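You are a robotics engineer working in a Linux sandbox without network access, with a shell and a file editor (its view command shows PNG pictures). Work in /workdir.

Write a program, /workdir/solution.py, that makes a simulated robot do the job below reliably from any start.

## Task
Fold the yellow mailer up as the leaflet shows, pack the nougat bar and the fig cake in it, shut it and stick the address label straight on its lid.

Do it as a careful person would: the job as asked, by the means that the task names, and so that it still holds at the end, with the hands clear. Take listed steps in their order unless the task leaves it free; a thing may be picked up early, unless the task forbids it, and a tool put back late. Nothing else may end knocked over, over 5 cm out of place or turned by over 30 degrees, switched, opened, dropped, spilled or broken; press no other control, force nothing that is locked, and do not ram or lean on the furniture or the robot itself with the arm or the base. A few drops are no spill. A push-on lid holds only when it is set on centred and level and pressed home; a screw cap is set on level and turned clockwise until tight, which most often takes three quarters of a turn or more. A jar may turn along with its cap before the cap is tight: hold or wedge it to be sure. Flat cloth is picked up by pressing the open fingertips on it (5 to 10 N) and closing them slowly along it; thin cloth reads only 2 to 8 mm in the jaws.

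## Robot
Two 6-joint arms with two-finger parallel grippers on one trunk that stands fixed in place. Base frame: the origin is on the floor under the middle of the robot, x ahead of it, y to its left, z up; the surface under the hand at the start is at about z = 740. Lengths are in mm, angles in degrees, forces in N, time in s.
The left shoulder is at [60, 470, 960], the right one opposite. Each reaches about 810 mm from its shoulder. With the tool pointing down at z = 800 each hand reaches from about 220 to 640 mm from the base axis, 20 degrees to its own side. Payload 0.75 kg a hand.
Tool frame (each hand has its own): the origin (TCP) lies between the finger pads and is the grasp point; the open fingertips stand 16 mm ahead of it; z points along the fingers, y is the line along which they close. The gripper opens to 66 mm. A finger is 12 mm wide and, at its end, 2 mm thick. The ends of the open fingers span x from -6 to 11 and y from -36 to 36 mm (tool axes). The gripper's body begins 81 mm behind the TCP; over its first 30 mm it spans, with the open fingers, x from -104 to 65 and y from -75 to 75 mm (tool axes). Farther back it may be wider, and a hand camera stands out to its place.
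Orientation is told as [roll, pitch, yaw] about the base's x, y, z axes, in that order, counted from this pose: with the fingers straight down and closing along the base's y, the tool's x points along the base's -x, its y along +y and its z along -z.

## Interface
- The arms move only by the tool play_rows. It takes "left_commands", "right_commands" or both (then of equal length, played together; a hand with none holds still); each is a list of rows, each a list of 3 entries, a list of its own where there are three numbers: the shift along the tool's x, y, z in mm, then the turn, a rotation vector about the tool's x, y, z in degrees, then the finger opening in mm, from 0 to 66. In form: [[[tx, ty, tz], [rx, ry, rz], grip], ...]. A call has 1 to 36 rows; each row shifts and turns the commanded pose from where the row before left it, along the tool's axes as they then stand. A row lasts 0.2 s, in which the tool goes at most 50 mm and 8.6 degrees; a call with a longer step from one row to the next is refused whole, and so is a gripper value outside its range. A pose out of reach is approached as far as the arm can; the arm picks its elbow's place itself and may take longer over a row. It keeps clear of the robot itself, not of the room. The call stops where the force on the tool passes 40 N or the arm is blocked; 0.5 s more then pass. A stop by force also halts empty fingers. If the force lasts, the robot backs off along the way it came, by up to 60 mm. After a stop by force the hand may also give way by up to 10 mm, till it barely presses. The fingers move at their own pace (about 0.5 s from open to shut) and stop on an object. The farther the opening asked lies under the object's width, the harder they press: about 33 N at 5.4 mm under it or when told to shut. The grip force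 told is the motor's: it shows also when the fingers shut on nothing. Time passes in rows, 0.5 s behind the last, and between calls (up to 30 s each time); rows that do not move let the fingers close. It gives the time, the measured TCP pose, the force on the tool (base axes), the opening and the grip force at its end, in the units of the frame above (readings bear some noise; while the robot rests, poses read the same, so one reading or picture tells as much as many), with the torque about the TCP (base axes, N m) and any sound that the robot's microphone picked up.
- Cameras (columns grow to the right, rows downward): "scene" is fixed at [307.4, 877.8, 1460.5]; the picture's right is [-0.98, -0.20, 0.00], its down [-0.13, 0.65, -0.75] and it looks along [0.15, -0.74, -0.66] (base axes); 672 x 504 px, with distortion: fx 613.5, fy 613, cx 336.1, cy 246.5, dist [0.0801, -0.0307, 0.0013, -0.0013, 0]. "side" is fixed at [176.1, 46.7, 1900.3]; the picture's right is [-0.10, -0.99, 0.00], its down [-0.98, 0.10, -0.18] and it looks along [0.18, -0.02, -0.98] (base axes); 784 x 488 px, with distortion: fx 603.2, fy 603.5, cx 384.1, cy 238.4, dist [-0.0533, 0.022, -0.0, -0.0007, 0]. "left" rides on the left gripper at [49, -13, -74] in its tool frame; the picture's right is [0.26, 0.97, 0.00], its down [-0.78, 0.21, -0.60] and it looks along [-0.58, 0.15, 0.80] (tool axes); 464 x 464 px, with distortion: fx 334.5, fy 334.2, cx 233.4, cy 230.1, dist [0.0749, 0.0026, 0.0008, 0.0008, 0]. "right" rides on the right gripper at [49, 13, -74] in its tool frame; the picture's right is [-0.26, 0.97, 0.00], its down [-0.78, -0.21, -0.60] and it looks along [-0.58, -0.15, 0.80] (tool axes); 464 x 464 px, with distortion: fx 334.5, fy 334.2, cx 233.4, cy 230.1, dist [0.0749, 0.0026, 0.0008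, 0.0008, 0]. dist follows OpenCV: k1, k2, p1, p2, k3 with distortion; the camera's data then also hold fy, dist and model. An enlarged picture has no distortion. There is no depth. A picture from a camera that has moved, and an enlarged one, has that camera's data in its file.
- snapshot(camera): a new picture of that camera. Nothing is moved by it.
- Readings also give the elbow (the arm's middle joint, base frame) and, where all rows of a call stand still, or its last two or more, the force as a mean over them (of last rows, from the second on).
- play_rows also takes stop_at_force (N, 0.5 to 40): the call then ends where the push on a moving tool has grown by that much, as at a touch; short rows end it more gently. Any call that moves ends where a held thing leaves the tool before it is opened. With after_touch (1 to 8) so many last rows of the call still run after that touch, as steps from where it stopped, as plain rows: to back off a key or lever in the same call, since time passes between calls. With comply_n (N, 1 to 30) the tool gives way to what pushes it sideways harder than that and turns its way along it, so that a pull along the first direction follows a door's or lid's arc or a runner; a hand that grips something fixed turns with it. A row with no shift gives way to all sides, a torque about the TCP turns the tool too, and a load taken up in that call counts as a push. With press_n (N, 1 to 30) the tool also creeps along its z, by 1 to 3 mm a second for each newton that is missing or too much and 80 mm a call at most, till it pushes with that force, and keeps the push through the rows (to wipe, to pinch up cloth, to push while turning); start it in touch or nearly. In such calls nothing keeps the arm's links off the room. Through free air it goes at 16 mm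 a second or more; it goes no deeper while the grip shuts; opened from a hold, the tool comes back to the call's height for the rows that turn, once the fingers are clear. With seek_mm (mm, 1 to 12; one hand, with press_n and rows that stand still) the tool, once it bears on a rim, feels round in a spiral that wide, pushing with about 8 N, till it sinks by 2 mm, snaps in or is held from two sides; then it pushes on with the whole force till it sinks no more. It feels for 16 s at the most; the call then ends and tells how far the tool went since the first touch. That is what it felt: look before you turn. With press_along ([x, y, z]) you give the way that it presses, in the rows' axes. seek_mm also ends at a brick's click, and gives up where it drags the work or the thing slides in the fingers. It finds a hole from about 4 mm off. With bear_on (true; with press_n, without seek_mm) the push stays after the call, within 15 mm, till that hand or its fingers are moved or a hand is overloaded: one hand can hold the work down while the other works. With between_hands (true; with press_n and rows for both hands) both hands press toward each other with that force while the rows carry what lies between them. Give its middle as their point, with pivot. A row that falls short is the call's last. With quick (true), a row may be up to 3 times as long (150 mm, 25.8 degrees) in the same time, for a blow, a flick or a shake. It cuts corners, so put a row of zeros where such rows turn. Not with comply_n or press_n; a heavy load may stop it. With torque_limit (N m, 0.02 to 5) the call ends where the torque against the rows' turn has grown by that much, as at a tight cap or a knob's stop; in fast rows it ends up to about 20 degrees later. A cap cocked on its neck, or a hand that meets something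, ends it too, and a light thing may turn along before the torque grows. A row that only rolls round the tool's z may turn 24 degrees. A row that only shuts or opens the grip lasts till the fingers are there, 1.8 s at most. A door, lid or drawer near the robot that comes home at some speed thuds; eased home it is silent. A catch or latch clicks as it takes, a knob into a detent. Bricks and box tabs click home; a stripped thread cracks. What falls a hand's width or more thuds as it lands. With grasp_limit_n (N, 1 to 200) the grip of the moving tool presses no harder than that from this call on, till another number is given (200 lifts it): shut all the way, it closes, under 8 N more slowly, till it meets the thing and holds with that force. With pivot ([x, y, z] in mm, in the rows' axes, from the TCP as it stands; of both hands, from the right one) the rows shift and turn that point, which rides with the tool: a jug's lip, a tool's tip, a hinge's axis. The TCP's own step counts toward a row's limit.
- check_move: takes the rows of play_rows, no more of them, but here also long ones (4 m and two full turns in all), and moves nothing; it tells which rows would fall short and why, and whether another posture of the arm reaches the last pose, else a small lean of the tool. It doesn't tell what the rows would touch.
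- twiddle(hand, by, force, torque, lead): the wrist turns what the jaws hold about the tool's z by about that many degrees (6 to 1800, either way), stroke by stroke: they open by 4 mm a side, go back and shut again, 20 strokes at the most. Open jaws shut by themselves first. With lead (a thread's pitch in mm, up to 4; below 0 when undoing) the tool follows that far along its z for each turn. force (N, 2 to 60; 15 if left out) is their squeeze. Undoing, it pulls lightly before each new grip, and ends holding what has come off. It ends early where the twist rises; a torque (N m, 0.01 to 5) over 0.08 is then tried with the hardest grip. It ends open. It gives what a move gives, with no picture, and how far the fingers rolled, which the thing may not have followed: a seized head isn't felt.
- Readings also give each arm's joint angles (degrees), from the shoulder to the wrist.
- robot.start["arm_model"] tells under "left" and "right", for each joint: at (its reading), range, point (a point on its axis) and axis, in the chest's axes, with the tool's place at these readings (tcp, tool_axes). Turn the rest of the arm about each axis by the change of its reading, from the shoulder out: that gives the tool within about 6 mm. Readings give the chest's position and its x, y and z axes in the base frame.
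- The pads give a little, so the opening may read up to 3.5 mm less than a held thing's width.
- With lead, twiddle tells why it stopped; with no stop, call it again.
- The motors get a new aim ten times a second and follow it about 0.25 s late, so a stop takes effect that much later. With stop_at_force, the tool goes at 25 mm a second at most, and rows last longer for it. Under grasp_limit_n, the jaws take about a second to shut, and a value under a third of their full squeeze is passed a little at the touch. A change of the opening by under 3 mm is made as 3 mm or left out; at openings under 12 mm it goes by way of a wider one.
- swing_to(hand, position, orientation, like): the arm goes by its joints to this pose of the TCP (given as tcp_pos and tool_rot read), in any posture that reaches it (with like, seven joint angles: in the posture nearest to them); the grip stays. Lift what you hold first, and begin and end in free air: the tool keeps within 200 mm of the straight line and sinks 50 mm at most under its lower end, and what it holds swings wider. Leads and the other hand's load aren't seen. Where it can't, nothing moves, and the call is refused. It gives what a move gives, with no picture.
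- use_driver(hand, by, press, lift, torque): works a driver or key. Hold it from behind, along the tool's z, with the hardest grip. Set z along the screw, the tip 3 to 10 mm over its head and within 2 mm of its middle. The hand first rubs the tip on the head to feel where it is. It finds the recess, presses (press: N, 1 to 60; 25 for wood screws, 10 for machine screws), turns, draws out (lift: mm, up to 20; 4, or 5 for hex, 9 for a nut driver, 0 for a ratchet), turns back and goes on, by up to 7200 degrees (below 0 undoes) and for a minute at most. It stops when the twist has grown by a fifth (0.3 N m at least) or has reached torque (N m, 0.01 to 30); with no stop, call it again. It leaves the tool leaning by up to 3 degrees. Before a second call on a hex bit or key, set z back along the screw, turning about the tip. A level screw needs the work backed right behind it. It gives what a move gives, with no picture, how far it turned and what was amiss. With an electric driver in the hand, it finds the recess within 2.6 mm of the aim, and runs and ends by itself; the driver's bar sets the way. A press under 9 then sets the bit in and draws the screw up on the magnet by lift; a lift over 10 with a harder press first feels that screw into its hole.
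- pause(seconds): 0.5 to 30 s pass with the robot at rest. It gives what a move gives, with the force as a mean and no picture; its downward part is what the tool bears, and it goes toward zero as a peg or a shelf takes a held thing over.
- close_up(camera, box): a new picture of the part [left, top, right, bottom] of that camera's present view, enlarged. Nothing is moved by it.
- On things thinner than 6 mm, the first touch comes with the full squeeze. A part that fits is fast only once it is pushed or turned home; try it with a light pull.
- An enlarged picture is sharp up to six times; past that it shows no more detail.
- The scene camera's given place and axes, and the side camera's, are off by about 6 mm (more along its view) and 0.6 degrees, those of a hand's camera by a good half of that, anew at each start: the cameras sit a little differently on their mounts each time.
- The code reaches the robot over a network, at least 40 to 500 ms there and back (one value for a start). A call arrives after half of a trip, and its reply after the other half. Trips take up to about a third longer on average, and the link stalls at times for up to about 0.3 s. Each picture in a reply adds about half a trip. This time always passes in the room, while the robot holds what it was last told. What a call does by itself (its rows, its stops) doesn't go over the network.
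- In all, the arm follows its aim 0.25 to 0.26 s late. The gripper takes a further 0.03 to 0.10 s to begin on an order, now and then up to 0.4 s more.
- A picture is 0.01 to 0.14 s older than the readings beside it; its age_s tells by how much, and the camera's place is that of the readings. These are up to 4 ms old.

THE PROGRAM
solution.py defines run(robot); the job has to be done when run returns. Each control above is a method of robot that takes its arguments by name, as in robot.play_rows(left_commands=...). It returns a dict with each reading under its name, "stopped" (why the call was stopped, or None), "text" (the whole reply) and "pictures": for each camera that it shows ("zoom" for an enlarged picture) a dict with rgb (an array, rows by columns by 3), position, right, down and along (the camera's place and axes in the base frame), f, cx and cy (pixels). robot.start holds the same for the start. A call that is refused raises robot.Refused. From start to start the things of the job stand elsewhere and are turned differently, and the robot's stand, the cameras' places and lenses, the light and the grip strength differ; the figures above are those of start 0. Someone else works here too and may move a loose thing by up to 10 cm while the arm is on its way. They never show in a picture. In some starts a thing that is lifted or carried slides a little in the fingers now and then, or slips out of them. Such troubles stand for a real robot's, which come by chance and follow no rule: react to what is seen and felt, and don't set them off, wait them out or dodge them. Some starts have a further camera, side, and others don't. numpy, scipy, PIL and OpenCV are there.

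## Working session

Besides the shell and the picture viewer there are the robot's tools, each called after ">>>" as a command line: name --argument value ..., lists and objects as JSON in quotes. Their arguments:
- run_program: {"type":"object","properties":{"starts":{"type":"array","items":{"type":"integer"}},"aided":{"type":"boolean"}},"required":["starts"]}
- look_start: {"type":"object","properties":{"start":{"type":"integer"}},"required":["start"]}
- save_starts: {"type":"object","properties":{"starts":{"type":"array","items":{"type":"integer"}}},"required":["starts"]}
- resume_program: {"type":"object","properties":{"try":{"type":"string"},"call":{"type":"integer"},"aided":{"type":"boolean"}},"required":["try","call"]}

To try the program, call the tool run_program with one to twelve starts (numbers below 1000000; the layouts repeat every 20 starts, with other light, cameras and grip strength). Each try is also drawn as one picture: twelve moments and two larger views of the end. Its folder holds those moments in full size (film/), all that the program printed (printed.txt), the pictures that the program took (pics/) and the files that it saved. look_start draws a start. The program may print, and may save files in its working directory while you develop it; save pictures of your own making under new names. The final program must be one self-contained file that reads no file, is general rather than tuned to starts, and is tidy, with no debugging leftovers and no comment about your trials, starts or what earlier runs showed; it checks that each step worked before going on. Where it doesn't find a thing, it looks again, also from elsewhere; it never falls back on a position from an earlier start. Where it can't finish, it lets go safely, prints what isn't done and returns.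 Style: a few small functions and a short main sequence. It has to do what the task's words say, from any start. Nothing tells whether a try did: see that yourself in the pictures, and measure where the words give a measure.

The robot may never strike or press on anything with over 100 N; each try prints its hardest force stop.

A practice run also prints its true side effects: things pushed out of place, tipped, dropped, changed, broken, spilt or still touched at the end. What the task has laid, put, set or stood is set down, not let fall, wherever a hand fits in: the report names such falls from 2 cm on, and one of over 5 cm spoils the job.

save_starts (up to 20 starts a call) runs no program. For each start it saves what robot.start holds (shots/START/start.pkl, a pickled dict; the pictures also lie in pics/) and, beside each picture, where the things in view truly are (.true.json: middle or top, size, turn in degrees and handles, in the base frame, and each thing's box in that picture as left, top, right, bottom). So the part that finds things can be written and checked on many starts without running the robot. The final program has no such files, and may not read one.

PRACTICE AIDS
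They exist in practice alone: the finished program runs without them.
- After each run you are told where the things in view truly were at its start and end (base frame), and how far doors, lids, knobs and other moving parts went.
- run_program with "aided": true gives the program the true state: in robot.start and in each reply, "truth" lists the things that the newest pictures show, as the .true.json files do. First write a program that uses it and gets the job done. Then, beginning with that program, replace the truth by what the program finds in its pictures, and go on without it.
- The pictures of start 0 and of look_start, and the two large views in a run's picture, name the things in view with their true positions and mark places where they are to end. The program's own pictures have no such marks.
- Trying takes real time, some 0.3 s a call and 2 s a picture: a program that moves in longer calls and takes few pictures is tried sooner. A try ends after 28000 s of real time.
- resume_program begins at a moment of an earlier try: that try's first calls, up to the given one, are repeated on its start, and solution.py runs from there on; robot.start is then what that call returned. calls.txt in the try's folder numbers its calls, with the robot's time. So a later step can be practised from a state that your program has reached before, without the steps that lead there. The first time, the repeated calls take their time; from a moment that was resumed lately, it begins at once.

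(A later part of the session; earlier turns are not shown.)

```bash
cd /workdir && wc -l src/*.py dev2/*.py && cat mk.sh n.sh
```

```text
  101 src/a_geometry.py
   62 src/b_mailer.py
  140 src/c_vision.py
   57 src/d_rig.py
  146 src/e_arms.py
  109 src/f_bench.py
   46 src/g_place.py
   42 src/h_hold.py
   45 src/i_walls.py
   61 src/j_sides.py
   38 src/k_lid.py
   13 src/z_main.py
   60 dev2/fake.py
   63 dev2/harness.py
   28 dev2/lib.py
    9 dev2/lk.py
    6 dev2/sub.py
 1026 total
#!/bin/bash
# usage: [UNTIL=step] [NOSIDE=1] mk.sh [RUN STEP]
cd /workdir; cat src/*.py dev2/harness.py > solution.py
if [ -n "$1" ]; then d=$(basename $(ls -d runs/$1* | head -1)); echo "RESUME=('$d','$2')" >> solution.py; echo $d $(grep "^== $2 #" runs/$d/notes.txt); else echo "RESUME=None" >> solution.py; fi
echo "UNTIL='$UNTIL'; NOSIDE=${NOSIDE:-0}" >> solution.py
python3 -m py_compile solution.py
#!/bin/bash
# n.sh RUNPREFIX [FROM [TO]] : notes between two step marks
for d in $(ls -d /workdir/runs/$1*); do echo "--- $(basename $d)"
awk -v a="== ${2:-place} #" -v b="== ${3:-zzz} #" 'index($0,a)==1{p=1} p{print} index($0,b)==1{p=0}' $d/notes.txt | grep -v "${SKIP:-zzzz}" | sed 's/  */ /g; s/\[ /[/g; s/ t [0-9.]* wall/ wall/' | cut -c1-${W:-170}; done
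```

```bash
cd /workdir && cat src/a_*.py src/b_*.py
```

```text
"""Folds the yellow mailer, packs the nougat bar and the fig cake, shuts it and sticks the label on.

Lengths are in mm, angles in degrees, forces in N. Poses are 4 x 4 matrices in the base frame.
The mailer's frame lies under the middle of its base: x along its length, y toward the lid, z up.
"""
from typing import NamedTuple
import cv2
import numpy as np
from scipy import ndimage
from scipy.optimize import least_squares
from scipy.spatial.transform import Rotation
TABLE=740.
HANDS=('left','right')
SIDE={'left':1,'right':-1}
EX,EY,EZ=np.eye(3)
class Trouble(Exception):
    """A step did not work."""
def unit(v): return np.asarray(v,float)/(np.linalg.norm(v,axis=-1,keepdims=True)+1e-12)
def rot(vector): return Rotation.from_rotvec(np.array(vector,float),degrees=True).as_matrix()
def rotvec(R): return Rotation.from_matrix(R).as_rotvec(degrees=True)
def cos_sin(angle): return np.cos(np.radians(angle)),np.sin(np.radians(angle))
def Rx(angle):
    c,s=cos_sin(angle); return np.array([[1,0,0],[0,c,-s],[0,s,c]])
def Ry(angle):
    c,s=cos_sin(angle); return np.array([[c,0,s],[0,1,0],[-s,0,c]])
def Rz(angle):
    c,s=cos_sin(angle); return np.array([[c,-s,0],[s,c,0],[0,0,1]])
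def pose(position,R):
    M=np.eye(4); M[:3,:3]=R; M[:3,3]=position; return M
def inv(M): return pose(-M[:3,:3].T@M[:3,3],M[:3,:3].T)
def shift(*offset): return pose(offset,np.eye(3))
def about(point,R): return pose(np.array(point,float)-R@point,R)
def apply(M,points): return np.asarray(points,float)@M[:3,:3].T+M[:3,3]
def on_table(x,y,yaw): return pose([x,y,TABLE],Rz(yaw))
def yaw_of(M): return np.degrees(np.arctan2(M[1,0],M[0,0]))
def wrap(angle,period=360): return (angle+period/2)%period-period/2
def axes(z,y=None,x=None):
    """Orientation with this z axis, and its y or x axis as near to the given one as can be."""
    z=unit(z); x=unit(np.cross(np.cross(z,x) if y is None else y,z))
    return np.array([x,np.cross(z,x),z]).T
def nudge(M,change,centre=None):
    """Shifts a pose by the first three numbers and turns it about a centre by the last three."""
    return shift(*change[:3])@about(M[:3,3] if centre is None else centre,rot(change[3:6]))@M
def change_between(A,B,centre):
    E=A@inv(B); return np.r_[apply(E,centre)-centre,rotvec(E[:3,:3])]
def blend(A,B,t): return pose(A[:3,3]+(B[:3,3]-A[:3,3])*t,A[:3,:3]@rot(rotvec(A[:3,:3].T@B[:3,:3])*t))
def apart(A,B):
    """Distance and angle between two poses."""
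    return np.array([np.linalg.norm(A[:3,3]-B[:3,3]),np.linalg.norm(rotvec(A[:3,:3].T@B[:3,:3]))])
def between(keys,steps):
    """Points along the polygon through the keys, no farther apart than the steps."""
    keys=np.array(keys,float); points=[]
    for a,b in zip(keys,keys[1:]):
        n=max(1,int(np.max(np.abs(b-a)/steps)+.99)); points+=[a+(b-a)*j/n for j in range(1,n+1)]
    return points
def corners(xs,ys,zs): return np.array([[x,y,z] for x in xs for y in ys for z in zs],float)
JOINT_LOW=np.array([-175,-104,2,-175,-105,-175.])
JOINT_HIGH=np.array([175,70,178,175,126,175.])
UPPER_ARM=np.array([60,0,300.])
FOREARM,WRIST=300.,199.7
TIP=np.array([2.5,0,14.5])
def shoulder(hand): return np.array([60,SIDE[hand]*470,960.])
def links(hand,q):
    """The tool's pose, and a point on each joint's axis with that axis."""
    side=SIDE[hand]; waist=Rz(-side*q[0]); upper=waist@Ry(q[1]); fore=upper@Ry(q[2]); rolled=fore@Rz(-side*q[3])
    tool=rolled@Ry(q[4])@Rz(-side*q[5]); base=shoulder(hand); elbow=base+upper@UPPER_ARM; wrist=elbow+fore[:,2]*FOREARM
    directions=[-side*EZ,waist[:,1],waist[:,1],-side*fore[:,2],rolled[:,1],-side*tool[:,2]]
    return pose(wrist+tool[:,2]*WRIST,tool),np.array([base,base,elbow,wrist,wrist,wrist]),np.array(directions)
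def forward(hand,q): return links(hand,q)[0]
def jacobian(hand,q):
    tool,points,directions=links(hand,q); return np.r_[np.cross(directions,tool[:3,3]-points).T,directions.T]
def inverse(hand,M,near=None):
    """Joint angles for a tool pose, with the wrist as near to the given angles as can be; None out of reach."""
    side=SIDE[hand]; w=M[:3,3]-M[:3,2]*WRIST-shoulder(hand); upper=np.linalg.norm(UPPER_ARM)
    cosine=(w@w-upper**2-FOREARM**2)/(2*upper*FOREARM)
    if abs(cosine)>1: return None
    bend=np.arccos(cosine); offset=np.arctan2(UPPER_ARM[0],UPPER_ARM[2])
    rise=np.arctan2(np.hypot(w[0],w[1]),w[2])-np.arctan2(FOREARM*np.sin(bend),upper+FOREARM*cosine)
    arm=np.degrees([-side*np.arctan2(w[1],w[0]),rise-offset,bend+offset]); G=(Rz(-side*arm[0])@Ry(arm[1]+arm[2])).T@M[:3,:3]
    wrist=np.degrees([-side*np.arctan2(G[1,2],G[0,2]),np.arccos(np.clip(G[2,2],-1,1)),-side*np.arctan2(G[2,1],-G[2,0])])
    if near is not None:
        options=[near[3:]+wrap(v-near[3:]) for v in (wrist,wrist*[1,-1,1]+[180,0,180])]
        wrist=min(options,key=lambda v:np.abs(v-near[3:]).sum())
    return np.r_[arm,wrist]
def within_limits(q,margin=0): return q is not None and (q>JOINT_LOW+margin).all() and (q<JOINT_HIGH-margin).all()
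def hand_shape(width):
    """Convex pieces of a gripper in its tool frame; the first six are the fingers."""
    sections=[corners(xs,(width/2,width/2+thick),[z]) for z,xs,thick in ((15,(-3,8),2),(-10,(-13,14),12),(-38,(-24,21),24),(-55,(-28,29),26))]
    fingers=[np.r_[a,b]*[1,side,1] for a,b in zip(sections,sections[1:]) for side in (1,-1)]
    bracket=np.array([(x,y,z) for x,z in ((-40,-117),(-105,-97),(-115,-120),(-72,-139),(-40,-135)) for y in (-22,22)])
    return fingers+[corners((-21,21),(-width/2-28,width/2+28),(-55,-78)),corners((-28,22),(-76,76),(-77,-100)),
        corners((22,64),(-23,23),(-73,-95)),corners((-40,30),(-30,30),(-87,-230)),bracket]
def tip(point,R,beside=0):
    """Tool pose with the middle between the fingertips, or a point beside it, at the given point."""
    return pose(np.array(point,float)-R@(TIP+[0,beside,0]),R)
def finger(point,R,width,toward):
    """Tool pose with the tip of the finger that lies toward a direction at the given point."""
    return tip(point,R,width/2*np.sign(R[:,1]@toward))
def lean(tilt,azimuth,roll=0):
    """Fingers pointing down and leaning by tilt toward an azimuth; at roll 0 they close in the leaning plane."""
    return Rz(azimuth)@Ry(-tilt)@axes(-EZ,y=EX)@Rz(roll)
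CARD=2.8
def mirrored(outline): return [(-x,y) for x,y in outline[::-1]]
def cutting_pattern():
    """For each panel: its parent, a point on their crease, the crease's axis and the outline in the flat blank."""
    middle={'base':(None,None,None,[(98.2,-59),(98.2,59)]),
        'front':('base',(0,-59),(-1,0),[(0,-108.5),(5,-109.8),(8.7,-113.5),(10,-118.5),(95,-118.5),(95,-59)]),
        'back':('base',(0,59),(1,0),[(95,59),(95,118)]),
        'lid':('back',(0,118),(1,0),[(87,118),(87,232.5)]),
        'tuck':('lid',(0,232.5),(1,0),[(82.3,232.5),(82.3,264.5),(80.8,272.2),(76.4,278.6),(70,283),(62.3,284.5)])}
    ear=[(95,62),(145.7,62),(149.7,66),(149.7,99.5),(124,113.7),(95,115.5)]
    ends={'outer':('base',[(98.2,-60.4),(157.2,-60.4),(157.2,60.4),(98.2,60.4)]),
        'top':('outer',[(157.2,-56.2),(164,-56.2),(164,56.2),(157.2,56.2)]),
        'inner':('top',[(164,-56.2),(220.6,-53),(220.6,53),(164,56.2)]),
        'back ear':('back',ear),'front ear':('front',[(x,-y) for x,y in ear[::-1]]),
        'wing':('lid',[(87,119.5),(95,121.5),(104,126.5),(113,134.5),(123,147),(136.5,167.5),(136.5,207),(87,225)])}
    panels={name:(*crease,half+mirrored(half)) for name,(*crease,half) in middle.items()}
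    for end in HANDS:
        for name,(parent,outline) in ends.items():
            parent=parent if parent in middle else f'{end} {parent}'; sign=-SIDE[end]
            panels[f'{end} {name}']=(parent,(sign*outline[0][0],0),(0,-sign),outline if sign>0 else mirrored(outline))
    return panels
PANELS=cutting_pattern()
NAMES=list(PANELS)
def panel_poses(angles):
    """Where each panel's part of the flat blank has got to, in the mailer's frame."""
    poses={'base':np.eye(4)}
    for name in NAMES[1:]:
        parent,point,axis,_=PANELS[name]; turn=(Rx if axis[0] else Ry)(sum(axis)*angles[name])
        poses[name]=poses[parent]@about([*point,CARD/2],turn)
    return poses
def lineage(name): return [name]+lineage(PANELS[name][0]) if name else []
HANGS_ON=np.array([[other in lineage(name) for other in NAMES[1:]] for name in NAMES])
def draw_sheet():
    sheet=np.full((1280,1280),-1,np.int16)
    for i,name in enumerate(NAMES): cv2.fillPoly(sheet,[np.round(np.array(PANELS[name][3])*2+640).astype(np.int32)],i)
    return sheet
SHEET=draw_sheet()
def panel_at(points):
    """Number of the panel at each point of the flat blank, -1 beside it."""
    cell=np.clip(points[...,:2]*2+640.5,0,1279).astype(int); return SHEET[cell[...,1],cell[...,0]]
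def outline_marks(step=5):
    """Points along all outlines: their panel, place, outward direction, and the panel beyond them (-1 at a cut edge)."""
    marks=[]
    for i,name in enumerate(NAMES):
        outline=np.c_[PANELS[name][3],np.full(len(PANELS[name][3]),CARD/2)]
        for a,b in zip(outline,np.roll(outline,-1,0)):
            n=int(np.linalg.norm(b-a)/step); marks+=[(i,a+(b-a)*(j+.5)/n,np.cross(unit(b-a),EZ)) for j in range(n)]
    panel,place,outward=map(np.array,zip(*marks)); return panel,place,outward,panel_at(place+outward*.9)
MARK_PANEL,MARK_PLACE,MARK_OUT,MARK_BEYOND=outline_marks()
FACE_PLACE=corners(np.arange(-217,220,14),np.arange(-112,285,14),[CARD/2])
FACE_PLACE=FACE_PLACE[panel_at(FACE_PLACE)>=0]
class Mailer:
    """What is believed of the mailer: its pose, the angle of each crease and how doubtful that is."""
    def __init__(self,where,angles=None):
        self.pose=where; self.angles=dict(angles or dict.fromkeys(NAMES[1:],0.)); self.doubt=dict.fromkeys(NAMES[1:],.5)
    def bend(self,name,angle,doubt=10.):
        self.angles[name]=float(angle); self.doubt[name]=doubt
    def frames(self): return self.pose@np.array(list(panel_poses(self.angles).values()))
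    def points(self):
        """Points spread over all its panels."""
        frames=self.frames()[panel_at(FACE_PLACE)]
        return np.einsum('nij,nj->ni',frames[:,:3,:3],FACE_PLACE)+frames[:,:3,3]
```

```bash
cd /workdir && cat src/c_*.py src/d_*.py
```

```text
class Camera:
    """A picture with its lens, the place it was taken from, and the pixels that the robot itself may cover."""
    def __init__(self,picture):
        self.rgb=picture['rgb'].astype(np.float32); self.size=np.array(self.rgb.shape[1::-1])
        self.focal=np.array([picture['f'],picture.get('fy',picture['f'])]); self.centre=np.array([picture['cx'],picture['cy']])
        self.distortion=np.array(picture.get('dist',np.zeros(5)),float); self.hidden=np.zeros(self.rgb.shape[:2],np.uint8)
        self.pose=pose(picture['position'],axes(picture['along'],x=picture['right'])); self.play=1.
    def project(self,points,where=None):
        local=apply(inv(self.pose if where is None else where),points); depth=np.maximum(local[...,2],1e-3)
        x,y=np.clip(local[...,0]/depth,-9,9),np.clip(local[...,1]/depth,-9,9); r=np.minimum(x*x+y*y,1.3)
        k1,k2,p1,p2,k3=self.distortion; gain=1+r*(k1+r*(k2+r*k3))
        return np.stack([x*gain+2*p1*x*y+p2*(r+2*x*x),y*gain+2*p2*x*y+p1*(r+2*y*y)],-1)*self.focal+self.centre
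    def hide(self,piece,margin=5):
        depth=apply(inv(self.pose),piece)[:,2]; ahead=depth>10
        if ahead.sum()>2:
            hull=cv2.convexHull(self.project(piece[ahead]).astype(np.int32)); rim=int(2*margin*self.focal[0]/max(depth.max(),100))
            cv2.fillPoly(self.hidden,[hull],1); cv2.polylines(self.hidden,[hull],True,1,rim+1)
    def sample(self,points,where=None):
        """Colour at each point, and whether the picture shows that point."""
        pixels=self.project(points,where).astype(np.float32); shape=pixels.shape[:-1]
        pixels=np.resize(pixels,(pixels.size//2000+1,1000,2)); count=int(np.prod(shape))
        colour=cv2.remap(self.rgb,pixels,None,cv2.INTER_LINEAR).reshape(-1,3)[:count]
        hidden=cv2.remap(self.hidden,pixels,None,cv2.INTER_NEAREST,borderValue=1).ravel()[:count]
        return colour.reshape(*shape,3),hidden.reshape(shape)==0
def yellowness(colour): return (colour[...,:2].min(-1)-colour[...,2])/(colour.sum(-1)+30)
def like_card(colour): return np.clip((yellowness(colour)-.17)/.08,0,1)
def like_table(colour):
    red,green,blue=np.moveaxis(colour/(colour.sum(-1,keepdims=True)+30),-1,0)
    return np.clip(np.minimum(2*green-red-blue-.05,green-red-.01)/.04,0,1)
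def like_goods(colour): return 1-np.maximum(like_table(colour),like_card(colour))
def like_paper(colour): return np.clip((colour.min(-1)-105)/50,0,1)*like_goods(colour)
def card_ahead(frames,eye,targets,skip=-1):
    """How far the rays from the eye go till they meet card, as a share of the way to their targets."""
    nearest=np.full(len(targets),np.inf)
    for i,frame in enumerate(frames):
        start=apply(inv(frame),eye); way=(targets-eye)@frame[:3,:3]
        for face in (.3,CARD-.3):
            t=(face-start[2])/(way[:,2]+1e-9); met=(panel_at(start+way*t[:,None])==i)&(t>0)&(skip!=i)
            nearest=np.where(met,np.minimum(nearest,t),nearest)
    return nearest
def visible_edges(frames,eye):
    """Marks on the outline of the faces turned to the eye: panel, place, direction along and across the edge, and kind.

    The kind is 0 before the background, 1 where the cut edge shows beyond the mark, 2 before more card.
    """
    R=frames[MARK_PANEL,:3,:3]; place=np.einsum('nij,nj->ni',R,MARK_PLACE)+frames[MARK_PANEL,:3,3]
    out=np.einsum('nij,nj->ni',R,MARK_OUT); normal=R[:,:,2]; along=np.cross(normal,out); sight=unit(eye-place)
    across=unit(np.cross(along,sight)); across*=np.sign((across*out).sum(1))[:,None]; cut=MARK_BEYOND<0
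    place=place+CARD/2*np.where(cut[:,None],normal*np.sign((normal*sight).sum(1))[:,None],across)
    distance=np.linalg.norm(place-eye,axis=1); free=card_ahead(frames,eye,place,MARK_PANEL)>1-3/distance
    backed=np.isfinite(card_ahead(frames,eye,place+4*across)); faced=np.isfinite(card_ahead(frames,eye,place-2.5*across))
    kind=np.where(backed,np.where((out*sight).sum(1)>.35,1,2),0); keep=free&faced&(cut|~backed)
    return MARK_PANEL[keep],place[keep],along[keep],across[keep],kind[keep]
def edge_offsets(camera,where,place,along,across,kind,reach):
    """How far across each edge the picture shows it, how sure that is, and whether the place is in view at all."""
    offset=np.linspace(-1,1,31)*reach[:,None]; half=np.maximum(.9*np.linalg.norm(place-where[:3,3],axis=1)/camera.focal[0],np.maximum(reach/12,.6))
    def beside(side):
        points=place[:,None]+across[:,None]*(offset+side*half[:,None])[...,None]
        colour,shown=camera.sample(points[:,:,None]+along[:,None,None]*np.array([-1.7,0,1.7])[:,None],where)
        return colour.mean(2),shown.all(2)
    (inside,shown),(outside,_),(deep,_),(far,clear)=beside(-1),beside(1),beside(-2),beside(2)
    level=lambda colour:colour[...,:2].mean(-1)-colour[...,2]
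    drop=(level(inside)-level(outside))/(np.maximum(level(deep),level(far)).clip(0)+12)
    paler=np.clip((yellowness(deep)-yellowness(far))/.2,0,1); kind=kind[:,None]
    strength=np.select([kind==0,kind==1],[drop.clip(0)*paler,drop.clip(0)*(.5+.5*paler)],np.abs(drop)*.8)
    strength=(strength*(yellowness(deep)>.2)*shown*clear)**2
    weight=strength*np.exp(-2*(offset/reach[:,None])**2); best=weight.argmax(1)[:,None]
    near=np.abs(offset-np.take_along_axis(offset,best,1))<=1.5*half[:,None]
    found=(offset*strength*near).sum(1)/((strength*near).sum(1)+1e-9); peak=np.take_along_axis(strength,best,1)[:,0]
    return found,peak/(peak+.04)*(weight*near).sum(1)/(weight.sum(1)+1e-9),shown[:,15]&clear[:,15]
def edge_slopes(frames,panel,place,across):
    """How far each mark moves across its edge with the mailer's shift, its turn and each crease's angle."""
    arms=[np.cross(place-frames[0,:3,3],across)]
    for i,name in enumerate(NAMES[1:],1):
        _,point,axis,_=PANELS[name]; lever=np.cross(place-apply(frames[i],[*point,CARD/2]),across)
        arms.append((lever@frames[i,:3,:2]@axis*HANGS_ON[panel,i-1])[:,None])
    return np.c_[across,np.radians(np.hstack(arms))]
class Fit:
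    """The mailer's model fitted to its edges in some pictures; doubt is the spread of the belief it starts from."""
    def __init__(self,cameras,belief,doubt):
        self.cameras=cameras; self.belief=belief; self.own=len(doubt)
        self.doubt=np.r_[doubt,np.repeat([camera.play for camera in cameras],3)]; self.change=np.zeros(len(self.doubt))
        for share in (1,1,.6,.6,.35,.2,.1,.05,0): self.improve(share)
    def mailer(self):
        angles={name:self.belief.angles[name]+change for name,change in zip(NAMES[1:],self.change[6:])}
        return Mailer(nudge(self.belief.pose,self.change),angles)
    def measure(self,share):
        frames=self.mailer().frames(); rows=[]
        for k,camera in enumerate(self.cameras):
            columns=slice(self.own+3*k,self.own+3*k+3); where=shift(*self.change[columns])@camera.pose
            panel,place,along,across,kind=visible_edges(frames,where[:3,3])
            slope=np.zeros((len(place),len(self.doubt))); slope[:,:self.own]=edge_slopes(frames,panel,place,across); slope[:,columns]=-across
            reach=np.minimum(2.5+2.2*share*np.linalg.norm(slope*self.doubt,axis=1),35)
            found,sure,shown=edge_offsets(camera,where,place,along,across,kind,reach)
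            rows.append([column[shown] for column in (slope,found,sure,reach,panel,kind)])
        return [np.concatenate(column) for column in zip(*rows)]
    def improve(self,share):
        slope,found,sure,reach,panel,kind=self.measure(share); step=np.zeros(len(self.doubt))
        base=.25*sure*np.where(kind>0,.5 if share<.5 else .1,1)
        for narrow in (.5,.25,.18,.18):
            spread=np.maximum(reach*narrow,.7); weight=base/(1+((found-slope@step)/spread)**2)**2/np.maximum(reach/8,.7)**2
            information=slope.T*weight@slope+np.diag(self.doubt**-2.)
            step=np.linalg.solve(information,slope.T@(weight*found)-self.change/self.doubt**2)
        self.change+=step; self.covariance=np.linalg.inv(information); self.spread=np.sqrt(np.diag(self.covariance))
        self.matched=(sure>.4)&(np.abs(found-slope@step)<1.5); self.panel=panel; self.kind=kind
    def score(self):
        """Share of the outline in view that the pictures bear out."""
        return self.matched[self.kind==0].sum()/((self.kind==0).sum()+8)
def best_pose(rate,guess,reach,step,turn,turn_step):
    """Tries the poses on a grid in the plane of a guess; gives the best rating and its pose."""
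    grid=lambda limit,size:np.arange(-int(limit/size),int(limit/size)+1)*size
    offsets=corners(grid(reach,step),grid(reach,step),[0])@guess[:3,:3].T; found=[]
    for yaw in grid(turn,turn_step):
        turned=guess@about([0,0,0],Rz(yaw)); ratings=rate(turned,offsets)-1e-5*(np.linalg.norm(offsets,axis=1)+abs(yaw))
        found.append((ratings.max(),shift(*offsets[ratings.argmax()])@turned))
    return max(found,key=lambda entry:entry[0])
def search_mailer(cameras,belief,reach,turn):
    """Pose near the believed one at which the mailer's panels cover card and no table in the pictures."""
    points=apply(inv(belief.pose),belief.points())[::2]
    def rate(where,offsets):
        samples=[camera.sample(apply(where,points)+offsets[:,None]) for camera in cameras]
        return sum(((like_card(colour)-like_table(colour))*shown).mean(1) for colour,shown in samples)
    return best_pose(rate,best_pose(rate,belief.pose,reach,16,turn,8)[1],12,4,6,2)[1]
def rate_block(cameras,size,likeness,margin):
    """Rates poses of a block's top by how the pictures change across its silhouette: 1 is a perfect match."""
    half=np.array(size)/2; along=np.linspace(-.85,.85,7); out=np.repeat([EX,EY,-EX,-EY],len(along),0)
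    rim=(out+np.cross(EZ,out)*np.tile(along,4)[:,None])*half
    def rate(where,offsets):
        total=seen=0
        for camera in cameras:
            facing=((apply(inv(where),camera.pose[:3,3])-rim)*out).sum(1)>0; edge=rim-np.outer(facing,EZ)*size[2]
            (inside,shown),(outside,clear)=[camera.sample(apply(where,edge+side*margin*out)+offsets[:,None]) for side in (-1,1)]
            total=total+((likeness(inside)-likeness(outside))*shown*clear).sum(1); seen=seen+(shown*clear).sum(1)
        return total/np.maximum(seen,.75*len(rim))
    return rate
def find_block(cameras,size,likeness,guess,reach,turn):
    """Rating and pose of the top of a block near a guess."""
    for margin,step in ((7,8),(3,3),(1.5,1),(1,.4)):
        guess=best_pose(rate_block(cameras,size,likeness,margin),guess,reach,step,turn,step)[1]; reach=turn=1.3*step
    return rate_block(cameras,size,likeness,3)(guess,np.zeros((1,3)))[0],guess
ARM_DOUBT=np.r_[1.5,1.5,1.5,4,2,3,0,.08,.08,.2,.3,0,6,6,6,.5,.5,.5,3,3,3,.35,.35,.35]
FIXED_CAMERA_DOUBT=np.array([8,8,10,.6,.6,.6])
MIDDLE=np.array([400,0,TABLE])
def told_pose(reading,hand):
    turn=Rotation.from_euler('xyz',reading[hand+'_tool_rot'],degrees=True).as_matrix()
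    return pose(reading[hand+'_tcp_pos'],turn@np.diag([-1,1,-1]))
def told_joints(reading,hand):
    """The joint readings, refined by the finer reading of the tool's pose."""
    q=np.delete(reading[hand+'_joint angles'],2).astype(float); told=told_pose(reading,hand); weight=np.repeat([1,2],3)
    slope=jacobian(hand,q)*(weight*np.repeat([np.pi/180,1],3))[:,None]; error=change_between(told,forward(hand,q),told[:3,3])*weight
    return q+np.linalg.solve(slope.T@slope+4*np.eye(6),slope.T@error)
def weight_torques(hand,q):
    tool,points,directions=links(hand,q); masses=np.array([(points[1]+points[2])/2,(points[2]+points[3])/2,points[3]+tool[:3,2]*85])
    levers=np.array([(masses[first:]-point).sum(0) for point,first in zip(points,(0,0,1,2,2,2))])
    return .0085*(levers[:,0]*directions[:,1]-levers[:,1]*directions[:,0])
class Rig:
    """Where the hands and cameras truly are, given what they read.

    An arm's errors are its joints' offsets, their sag under its weight, the shift of its foot and that of its camera.
    """
    def __init__(self,start):
        told={name:Camera(picture).pose for name,picture in start['pictures'].items()}
        self.mount={hand:inv(told_pose(start,hand))@told.pop(hand) for hand in HANDS}
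        self.told=told; self.fixed=dict(told); self.errors={hand:np.zeros(len(ARM_DOUBT)) for hand in HANDS}; self.views=[]
    def tool(self,hand,q,errors=None):
        errors=self.errors[hand] if errors is None else errors
        return nudge(forward(hand,q+errors[:6]+errors[6:12]*weight_torques(hand,q)),errors[12:18],MIDDLE)
    def camera(self,hand,q,errors=None):
        errors=self.errors[hand] if errors is None else errors
        return self.tool(hand,q,errors)@nudge(self.mount[hand],errors[18:])
    def joints(self,hand,M,near=None):
        """Joint readings at which the tool truly is at a pose; None out of reach."""
        q=inverse(hand,M,near)
        for _ in range(3):
            if q is None: break
            q=inverse(hand,forward(hand,q)@inv(self.tool(hand,q))@M,q)
        return q
    def add_view(self,hand,q,fit,where):
        """Notes how a hand's camera saw the mailer while it lay at a known pose."""
        covariance=fit.covariance[:6,:6]+np.diag([.5,.5,.5,.1,.1,.1])**2; seen=inv(fit.cameras[0].pose)@fit.mailer().pose
        self.views.append([where,hand,q,seen,np.linalg.cholesky(np.linalg.inv(covariance)).T])
    def solve(self):
        """Fits the arms' errors to all views. Gives the shift of the whole scene that goes with them."""
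        def unpack(x):
            return about(MIDDLE,Rz(x[2]))@shift(x[0],x[1],0),dict(zip(HANDS,x[3:].reshape(2,-1)*ARM_DOUBT))
        def residuals(x):
            moved,errors=unpack(x); parts=[x[3:]]
            for where,hand,q,seen,weight in self.views:
                parts.append(weight@change_between(self.camera(hand,q,errors[hand])@seen,moved@where,where[:3,3]))
            for name,told in self.told.items(): parts.append(change_between(moved@self.fixed[name],told,told[:3,3])/FIXED_CAMERA_DOUBT)
            return np.concatenate(parts)
        start=np.concatenate([np.zeros(3)]+[self.errors[hand]/(ARM_DOUBT+1e-9) for hand in HANDS])
        result=least_squares(residuals,start,loss='soft_l1',f_scale=2,max_nfev=8); moved,self.errors=unpack(result.x)
        self.fixed={name:moved@where for name,where in self.fixed.items()}
        for view in self.views: view[0]=moved@view[0]
        note('solve',len(self.views),round(result.cost,1),result.x[:3],*[self.errors[hand][:6] for hand in HANDS])
        return moved
```

```bash
cd /workdir && cat src/e_*.py
```

```text
STIFFNESS=np.array([2.8,3.6,6.5,1.,2.2,.25])
LAG_RISING=np.array([.2,.85,.4,.3,.35,.3])
LAG_FALLING=np.array([-.2,-1.45,-.55,-.3,-.45,-.3])
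ROW_LIMIT=np.array([49,8.5])
NO_FORCE=np.zeros(3)
PLATE=np.array([[-200,-700,815],[172,700,845]])
class Aim(NamedTuple):
    """A tool pose, the opening of the fingers (None leaves it) and the force that the tool is to exert there."""
    pose:np.ndarray
    grip:float=None
    force:np.ndarray=NO_FORCE
def rows_between(A,B,grip,count):
    steps=[inv(blend(A,B,i/count))@blend(A,B,(i+1)/count) for i in range(count)]
    return [[step[:3,3].tolist(),rotvec(step[:3,:3]).tolist(),float(grip)] for step in steps]
def box_gap(points,low,high): return np.linalg.norm(np.maximum(np.maximum(low-points,points-high),0),axis=-1).min()
def rod_gap(points,a,b): return np.linalg.norm(points-a-np.outer(np.clip((points-a)@(b-a)/((b-a)@(b-a)),0,1),b-a),axis=1).min()
class Arm:
    """One soft arm. Its motors are led by what friction and the wanted force will take."""
    def __init__(self,bench,hand):
        self.bench=bench; self.hand=hand; self.grip=self.width(); self.hold=None; self.way=np.zeros(6); self.forget_aim()
    def forget_aim(self):
        self.q=self.joints(); self.sent=self.q; self.force=NO_FORCE; self.bias=np.zeros(6)
    def joints(self): return told_joints(self.bench.reading,self.hand)
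    def width(self): return self.bench.reading[self.hand+'_width']
    def squeeze(self): return self.bench.reading[self.hand+'_gripper_force']
    def at(self): return self.bench.rig.tool(self.hand,self.joints())
    def aim(self): return self.bench.rig.tool(self.hand,self.q)
    def solve(self,M,near=None):
        q=self.bench.rig.joints(self.hand,M,near)
        if not within_limits(q): raise Trouble(f'the {self.hand} hand cannot reach {M[:3,3].round()}')
        return q
    def reaches(self,M):
        q=self.bench.rig.joints(self.hand,M); return within_limits(q,4) and q[2]>28 and q[4]>15
    def lead(self,q,force):
        """What to tell the motors so that the joints get to q and the tool exerts a force."""
        self.way=np.clip(self.way+(q-self.q)/.25,-1,1); self.q=q; self.force=force
        lag=(LAG_RISING*(1+self.way)+LAG_FALLING*(1-self.way))/2
        return q+self.bias+lag+jacobian(self.hand,q)[:3].T@force/1000/STIFFNESS
    def go(self,*aims,**options): self.bench.go({self:list(aims)},**options)
    def set_grip(self,width,wait=3,**options): self.go(Aim(self.aim(),width,self.force),wait=wait,**options)
    def unload(self): self.go(Aim(self.aim()))
    def back_off(self,distance): self.go(Aim(self.aim()@shift(0,0,-distance)))
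    def rise(self,height): self.go(Aim(shift(0,0,height)@self.aim()))
    def trim(self): self.bias=self.bias+(self.q-self.joints())/2
    def settle(self,tries=3):
        """Works off what is left between the tool and its aim."""
        for _ in range(tries):
            if apart(self.at(),self.aim())[0]<1.2: return
            error=self.q-self.joints(); turning=(np.abs(error)>.12)&(error*self.way<=0)
            self.way=np.where(turning,np.sign(error),self.way)
            self.bench.send({self:[(np.where(turning,self.q+.8*np.where(error>0,LAG_RISING,LAG_FALLING),self.sent+error),self.grip)]})
    def body(self,q,width):
        """Convex pieces of the gripper and the arm in the base frame."""
        tool=self.bench.rig.tool(self.hand,q); joints=links(self.hand,q)[1]; cube=corners(*[(-23,23)]*3)
        return [apply(tool,piece) for piece in hand_shape(width)]+[np.r_[joints[i]+cube,joints[i+1]+cube] for i in (1,2)]
    def gap(self,q,width,obstacles):
        """Least distance of the gripper and the forearm from some points, the table and the robot's own plate."""
        tool=self.bench.rig.tool(self.hand,q); local=apply(inv(tool),obstacles); pieces=hand_shape(width)
        own=apply(tool,np.concatenate(pieces)); joints=links(self.hand,q)[1]
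        gaps=[box_gap(local,piece.min(0),piece.max(0)) for piece in pieces]
        return min(*gaps,rod_gap(obstacles,joints[2],joints[3])-40,own[:,2].min()-TABLE,box_gap(own,*PLATE))
    def route(self,M,width):
        """Joint angles along the shortest of a few detours to a pose that keeps clear of everything."""
        obstacles=self.bench.obstacles(self); goal=self.solve(M); rig=self.bench.rig; routes=[]
        raised=lambda A:[[]]+[[rig.joints(self.hand,shift(*offset)@A)] for offset in ((0,0,60),(0,0,150),(-50,60*SIDE[self.hand],110))]
        for leave in raised(self.aim()):
            for arrive in raised(M):
                for middle in ([],[self.solve(self.rest)]):
                    keys=[self.q,*leave,*middle,*arrive,goal]
                    if all(map(within_limits,keys[1:])): routes.append(between(keys,[3.5,3.5,4,7,7,8]))
        ends=self.gap(self.q,width,obstacles),self.gap(goal,width,obstacles); best=-np.inf,None
        for path in sorted(routes,key=len):
            ramp=np.arange(len(path)); wanted=np.minimum(np.minimum(ends[0]+3*ramp,ends[1]+3*ramp[::-1])-2,25)
            margin=min(self.gap(q,width,obstacles)-least for q,least in zip(path,wanted))
            if margin>best[0]+2: best=margin,path
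            if margin>=0: break
        note('   route',self.hand,len(best[1]),'margin %.0f'%best[0],np.round(ends),only=best[0]<0 or min(ends)<8)
        return best[1]
    def travel(self,aim,wait=0):
        """Goes to a pose through free air, in whatever way the joints need."""
        grip=self.grip if aim.grip is None else aim.grip
        self.bench.run({self:[(q,grip,NO_FORCE) for q in self.route(aim.pose,max(grip,self.grip))]},wait)
    def idle(self): return apart(self.aim(),self.rest)[0]<40
    def park(self):
        if not self.idle(): self.travel(Aim(self.rest))
    def mirrored(self,R):
        """For the right hand, the mirror image of an orientation meant for the left one."""
        flip=np.diag([1,SIDE[self.hand],1]); return flip@R@flip
    def view_pose(self,target,R,distance):
        """Free tool pose with the given orientation from which the camera looks at a target, or past it; else None."""
        camera=pose([0,0,0],R)@self.bench.rig.mount[self.hand]; obstacles=self.bench.obstacles(self)
        position=np.clip(target-camera[:3,2]*distance-camera[:3,3],[230,-600,830],[560,600,1100])
        for share in np.arange(0,.8,.1):
            M=pose(position+share*([340,200*SIDE[self.hand],900]-position),R)
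            if self.reaches(M) and self.gap(self.solve(M),66,obstacles)>35: return M
    def view_poses(self,target,distance,tilt):
        """Free poses for looking at a target from several sides, the best aimed first."""
        outward=np.degrees(np.arctan2(*(target-shoulder(self.hand))[1::-1])); mount=self.bench.rig.mount[self.hand]
        poses=[self.view_pose(target,lean(tilt,outward+turn,-90),distance) for turn in (0,50,-50,100,-100)]
        miss=lambda M:np.linalg.norm(apply(inv(M@mount),target)-distance*EZ)//30
        return sorted([M for M in poses if M is not None],key=miss)
class Arms:
    """Both arms, and the link to the robot."""
    def __init__(self,robot):
        self.robot=robot; self.reading=robot.start; self.rig=Rig(robot.start); self.heard=''
        self.arms={hand:Arm(self,hand) for hand in HANDS}
    def go(self,aims,step=25,turn=7,wait=0,**options):
        """Moves arms together along straight lines through their aims."""
        aims={arm:[aim] if isinstance(aim,Aim) else aim for arm,aim in aims.items()}; paths={arm:[] for arm in aims}
        last={arm:(Aim(arm.aim(),arm.grip,arm.force),arm.q) for arm in aims}
        for i in range(max(map(len,aims.values()))):
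            legs={arm:(*last[arm],way[min(i,len(way)-1)]) for arm,way in aims.items()}
            count=max(int(max(*apart(a.pose,b.pose)/[step,turn],np.linalg.norm(b.force-a.force)/6,1)+.99) for a,_,b in legs.values())
            for arm,(a,q,b) in legs.items():
                grip=a.grip if b.grip is None else b.grip
                for t in np.arange(1,count+1)/count:
                    q=arm.solve(blend(a.pose,b.pose,t),q); paths[arm].append((q,grip,a.force+(b.force-a.force)*t))
                last[arm]=Aim(b.pose,grip,b.force),q
        self.run(paths,wait,**options)
    def follow(self,aims_at,values,step=40,**options):
        """Moves arms through the aims that a function gives for each of some values."""
        aims=[aims_at(value) for value in values]
        self.go({arm:[entry[arm] for entry in aims] for arm in aims[0]},step,**options)
    def run(self,paths,wait=0,**options):
        self.send({arm:[(arm.lead(q,force),grip) for q,grip,force in path+path[-1:]*wait] for arm,path in paths.items()},**options)
    def send(self,orders,**options):
        """Plays lists of motor angles and openings, in as few calls as fit."""
        done=0; length=max(map(len,orders.values()))
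        while done<length:
            rows={arm:[] for arm in orders}; source=[]
            while done<length:
                legs={arm:(forward(arm.hand,arm.sent),forward(arm.hand,order[done][0])) for arm,order in orders.items()}
                count=max(int(max(apart(*leg)/ROW_LIMIT))+1 for leg in legs.values())
                if source and len(source)+count>36: break
                for arm,order in orders.items():
                    arm.sent,arm.grip=order[done]; rows[arm]+=rows_between(*legs[arm],arm.grip,count)
                source+=[done]*count; done+=1
            self.reading=self.robot.play_rows(**{arm.hand+'_commands':rows[arm] for arm in rows},**options)
            self.heard+=str(self.reading.get('heard','')); why=self.reading['stopped'] or ''
            if 'left the tool' in why:
                done=source[int(why.split('row ')[1].split()[0])-1]
                for arm in self.arms.values():
                    orders.setdefault(arm,[(arm.sent,arm.grip)]*length); arm.sent=arm.joints()
            elif why or 'short' in self.reading['text']:
                for arm in self.arms.values(): arm.forget_aim()
                raise Trouble(why or 'an arm fell short of its aim')
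```

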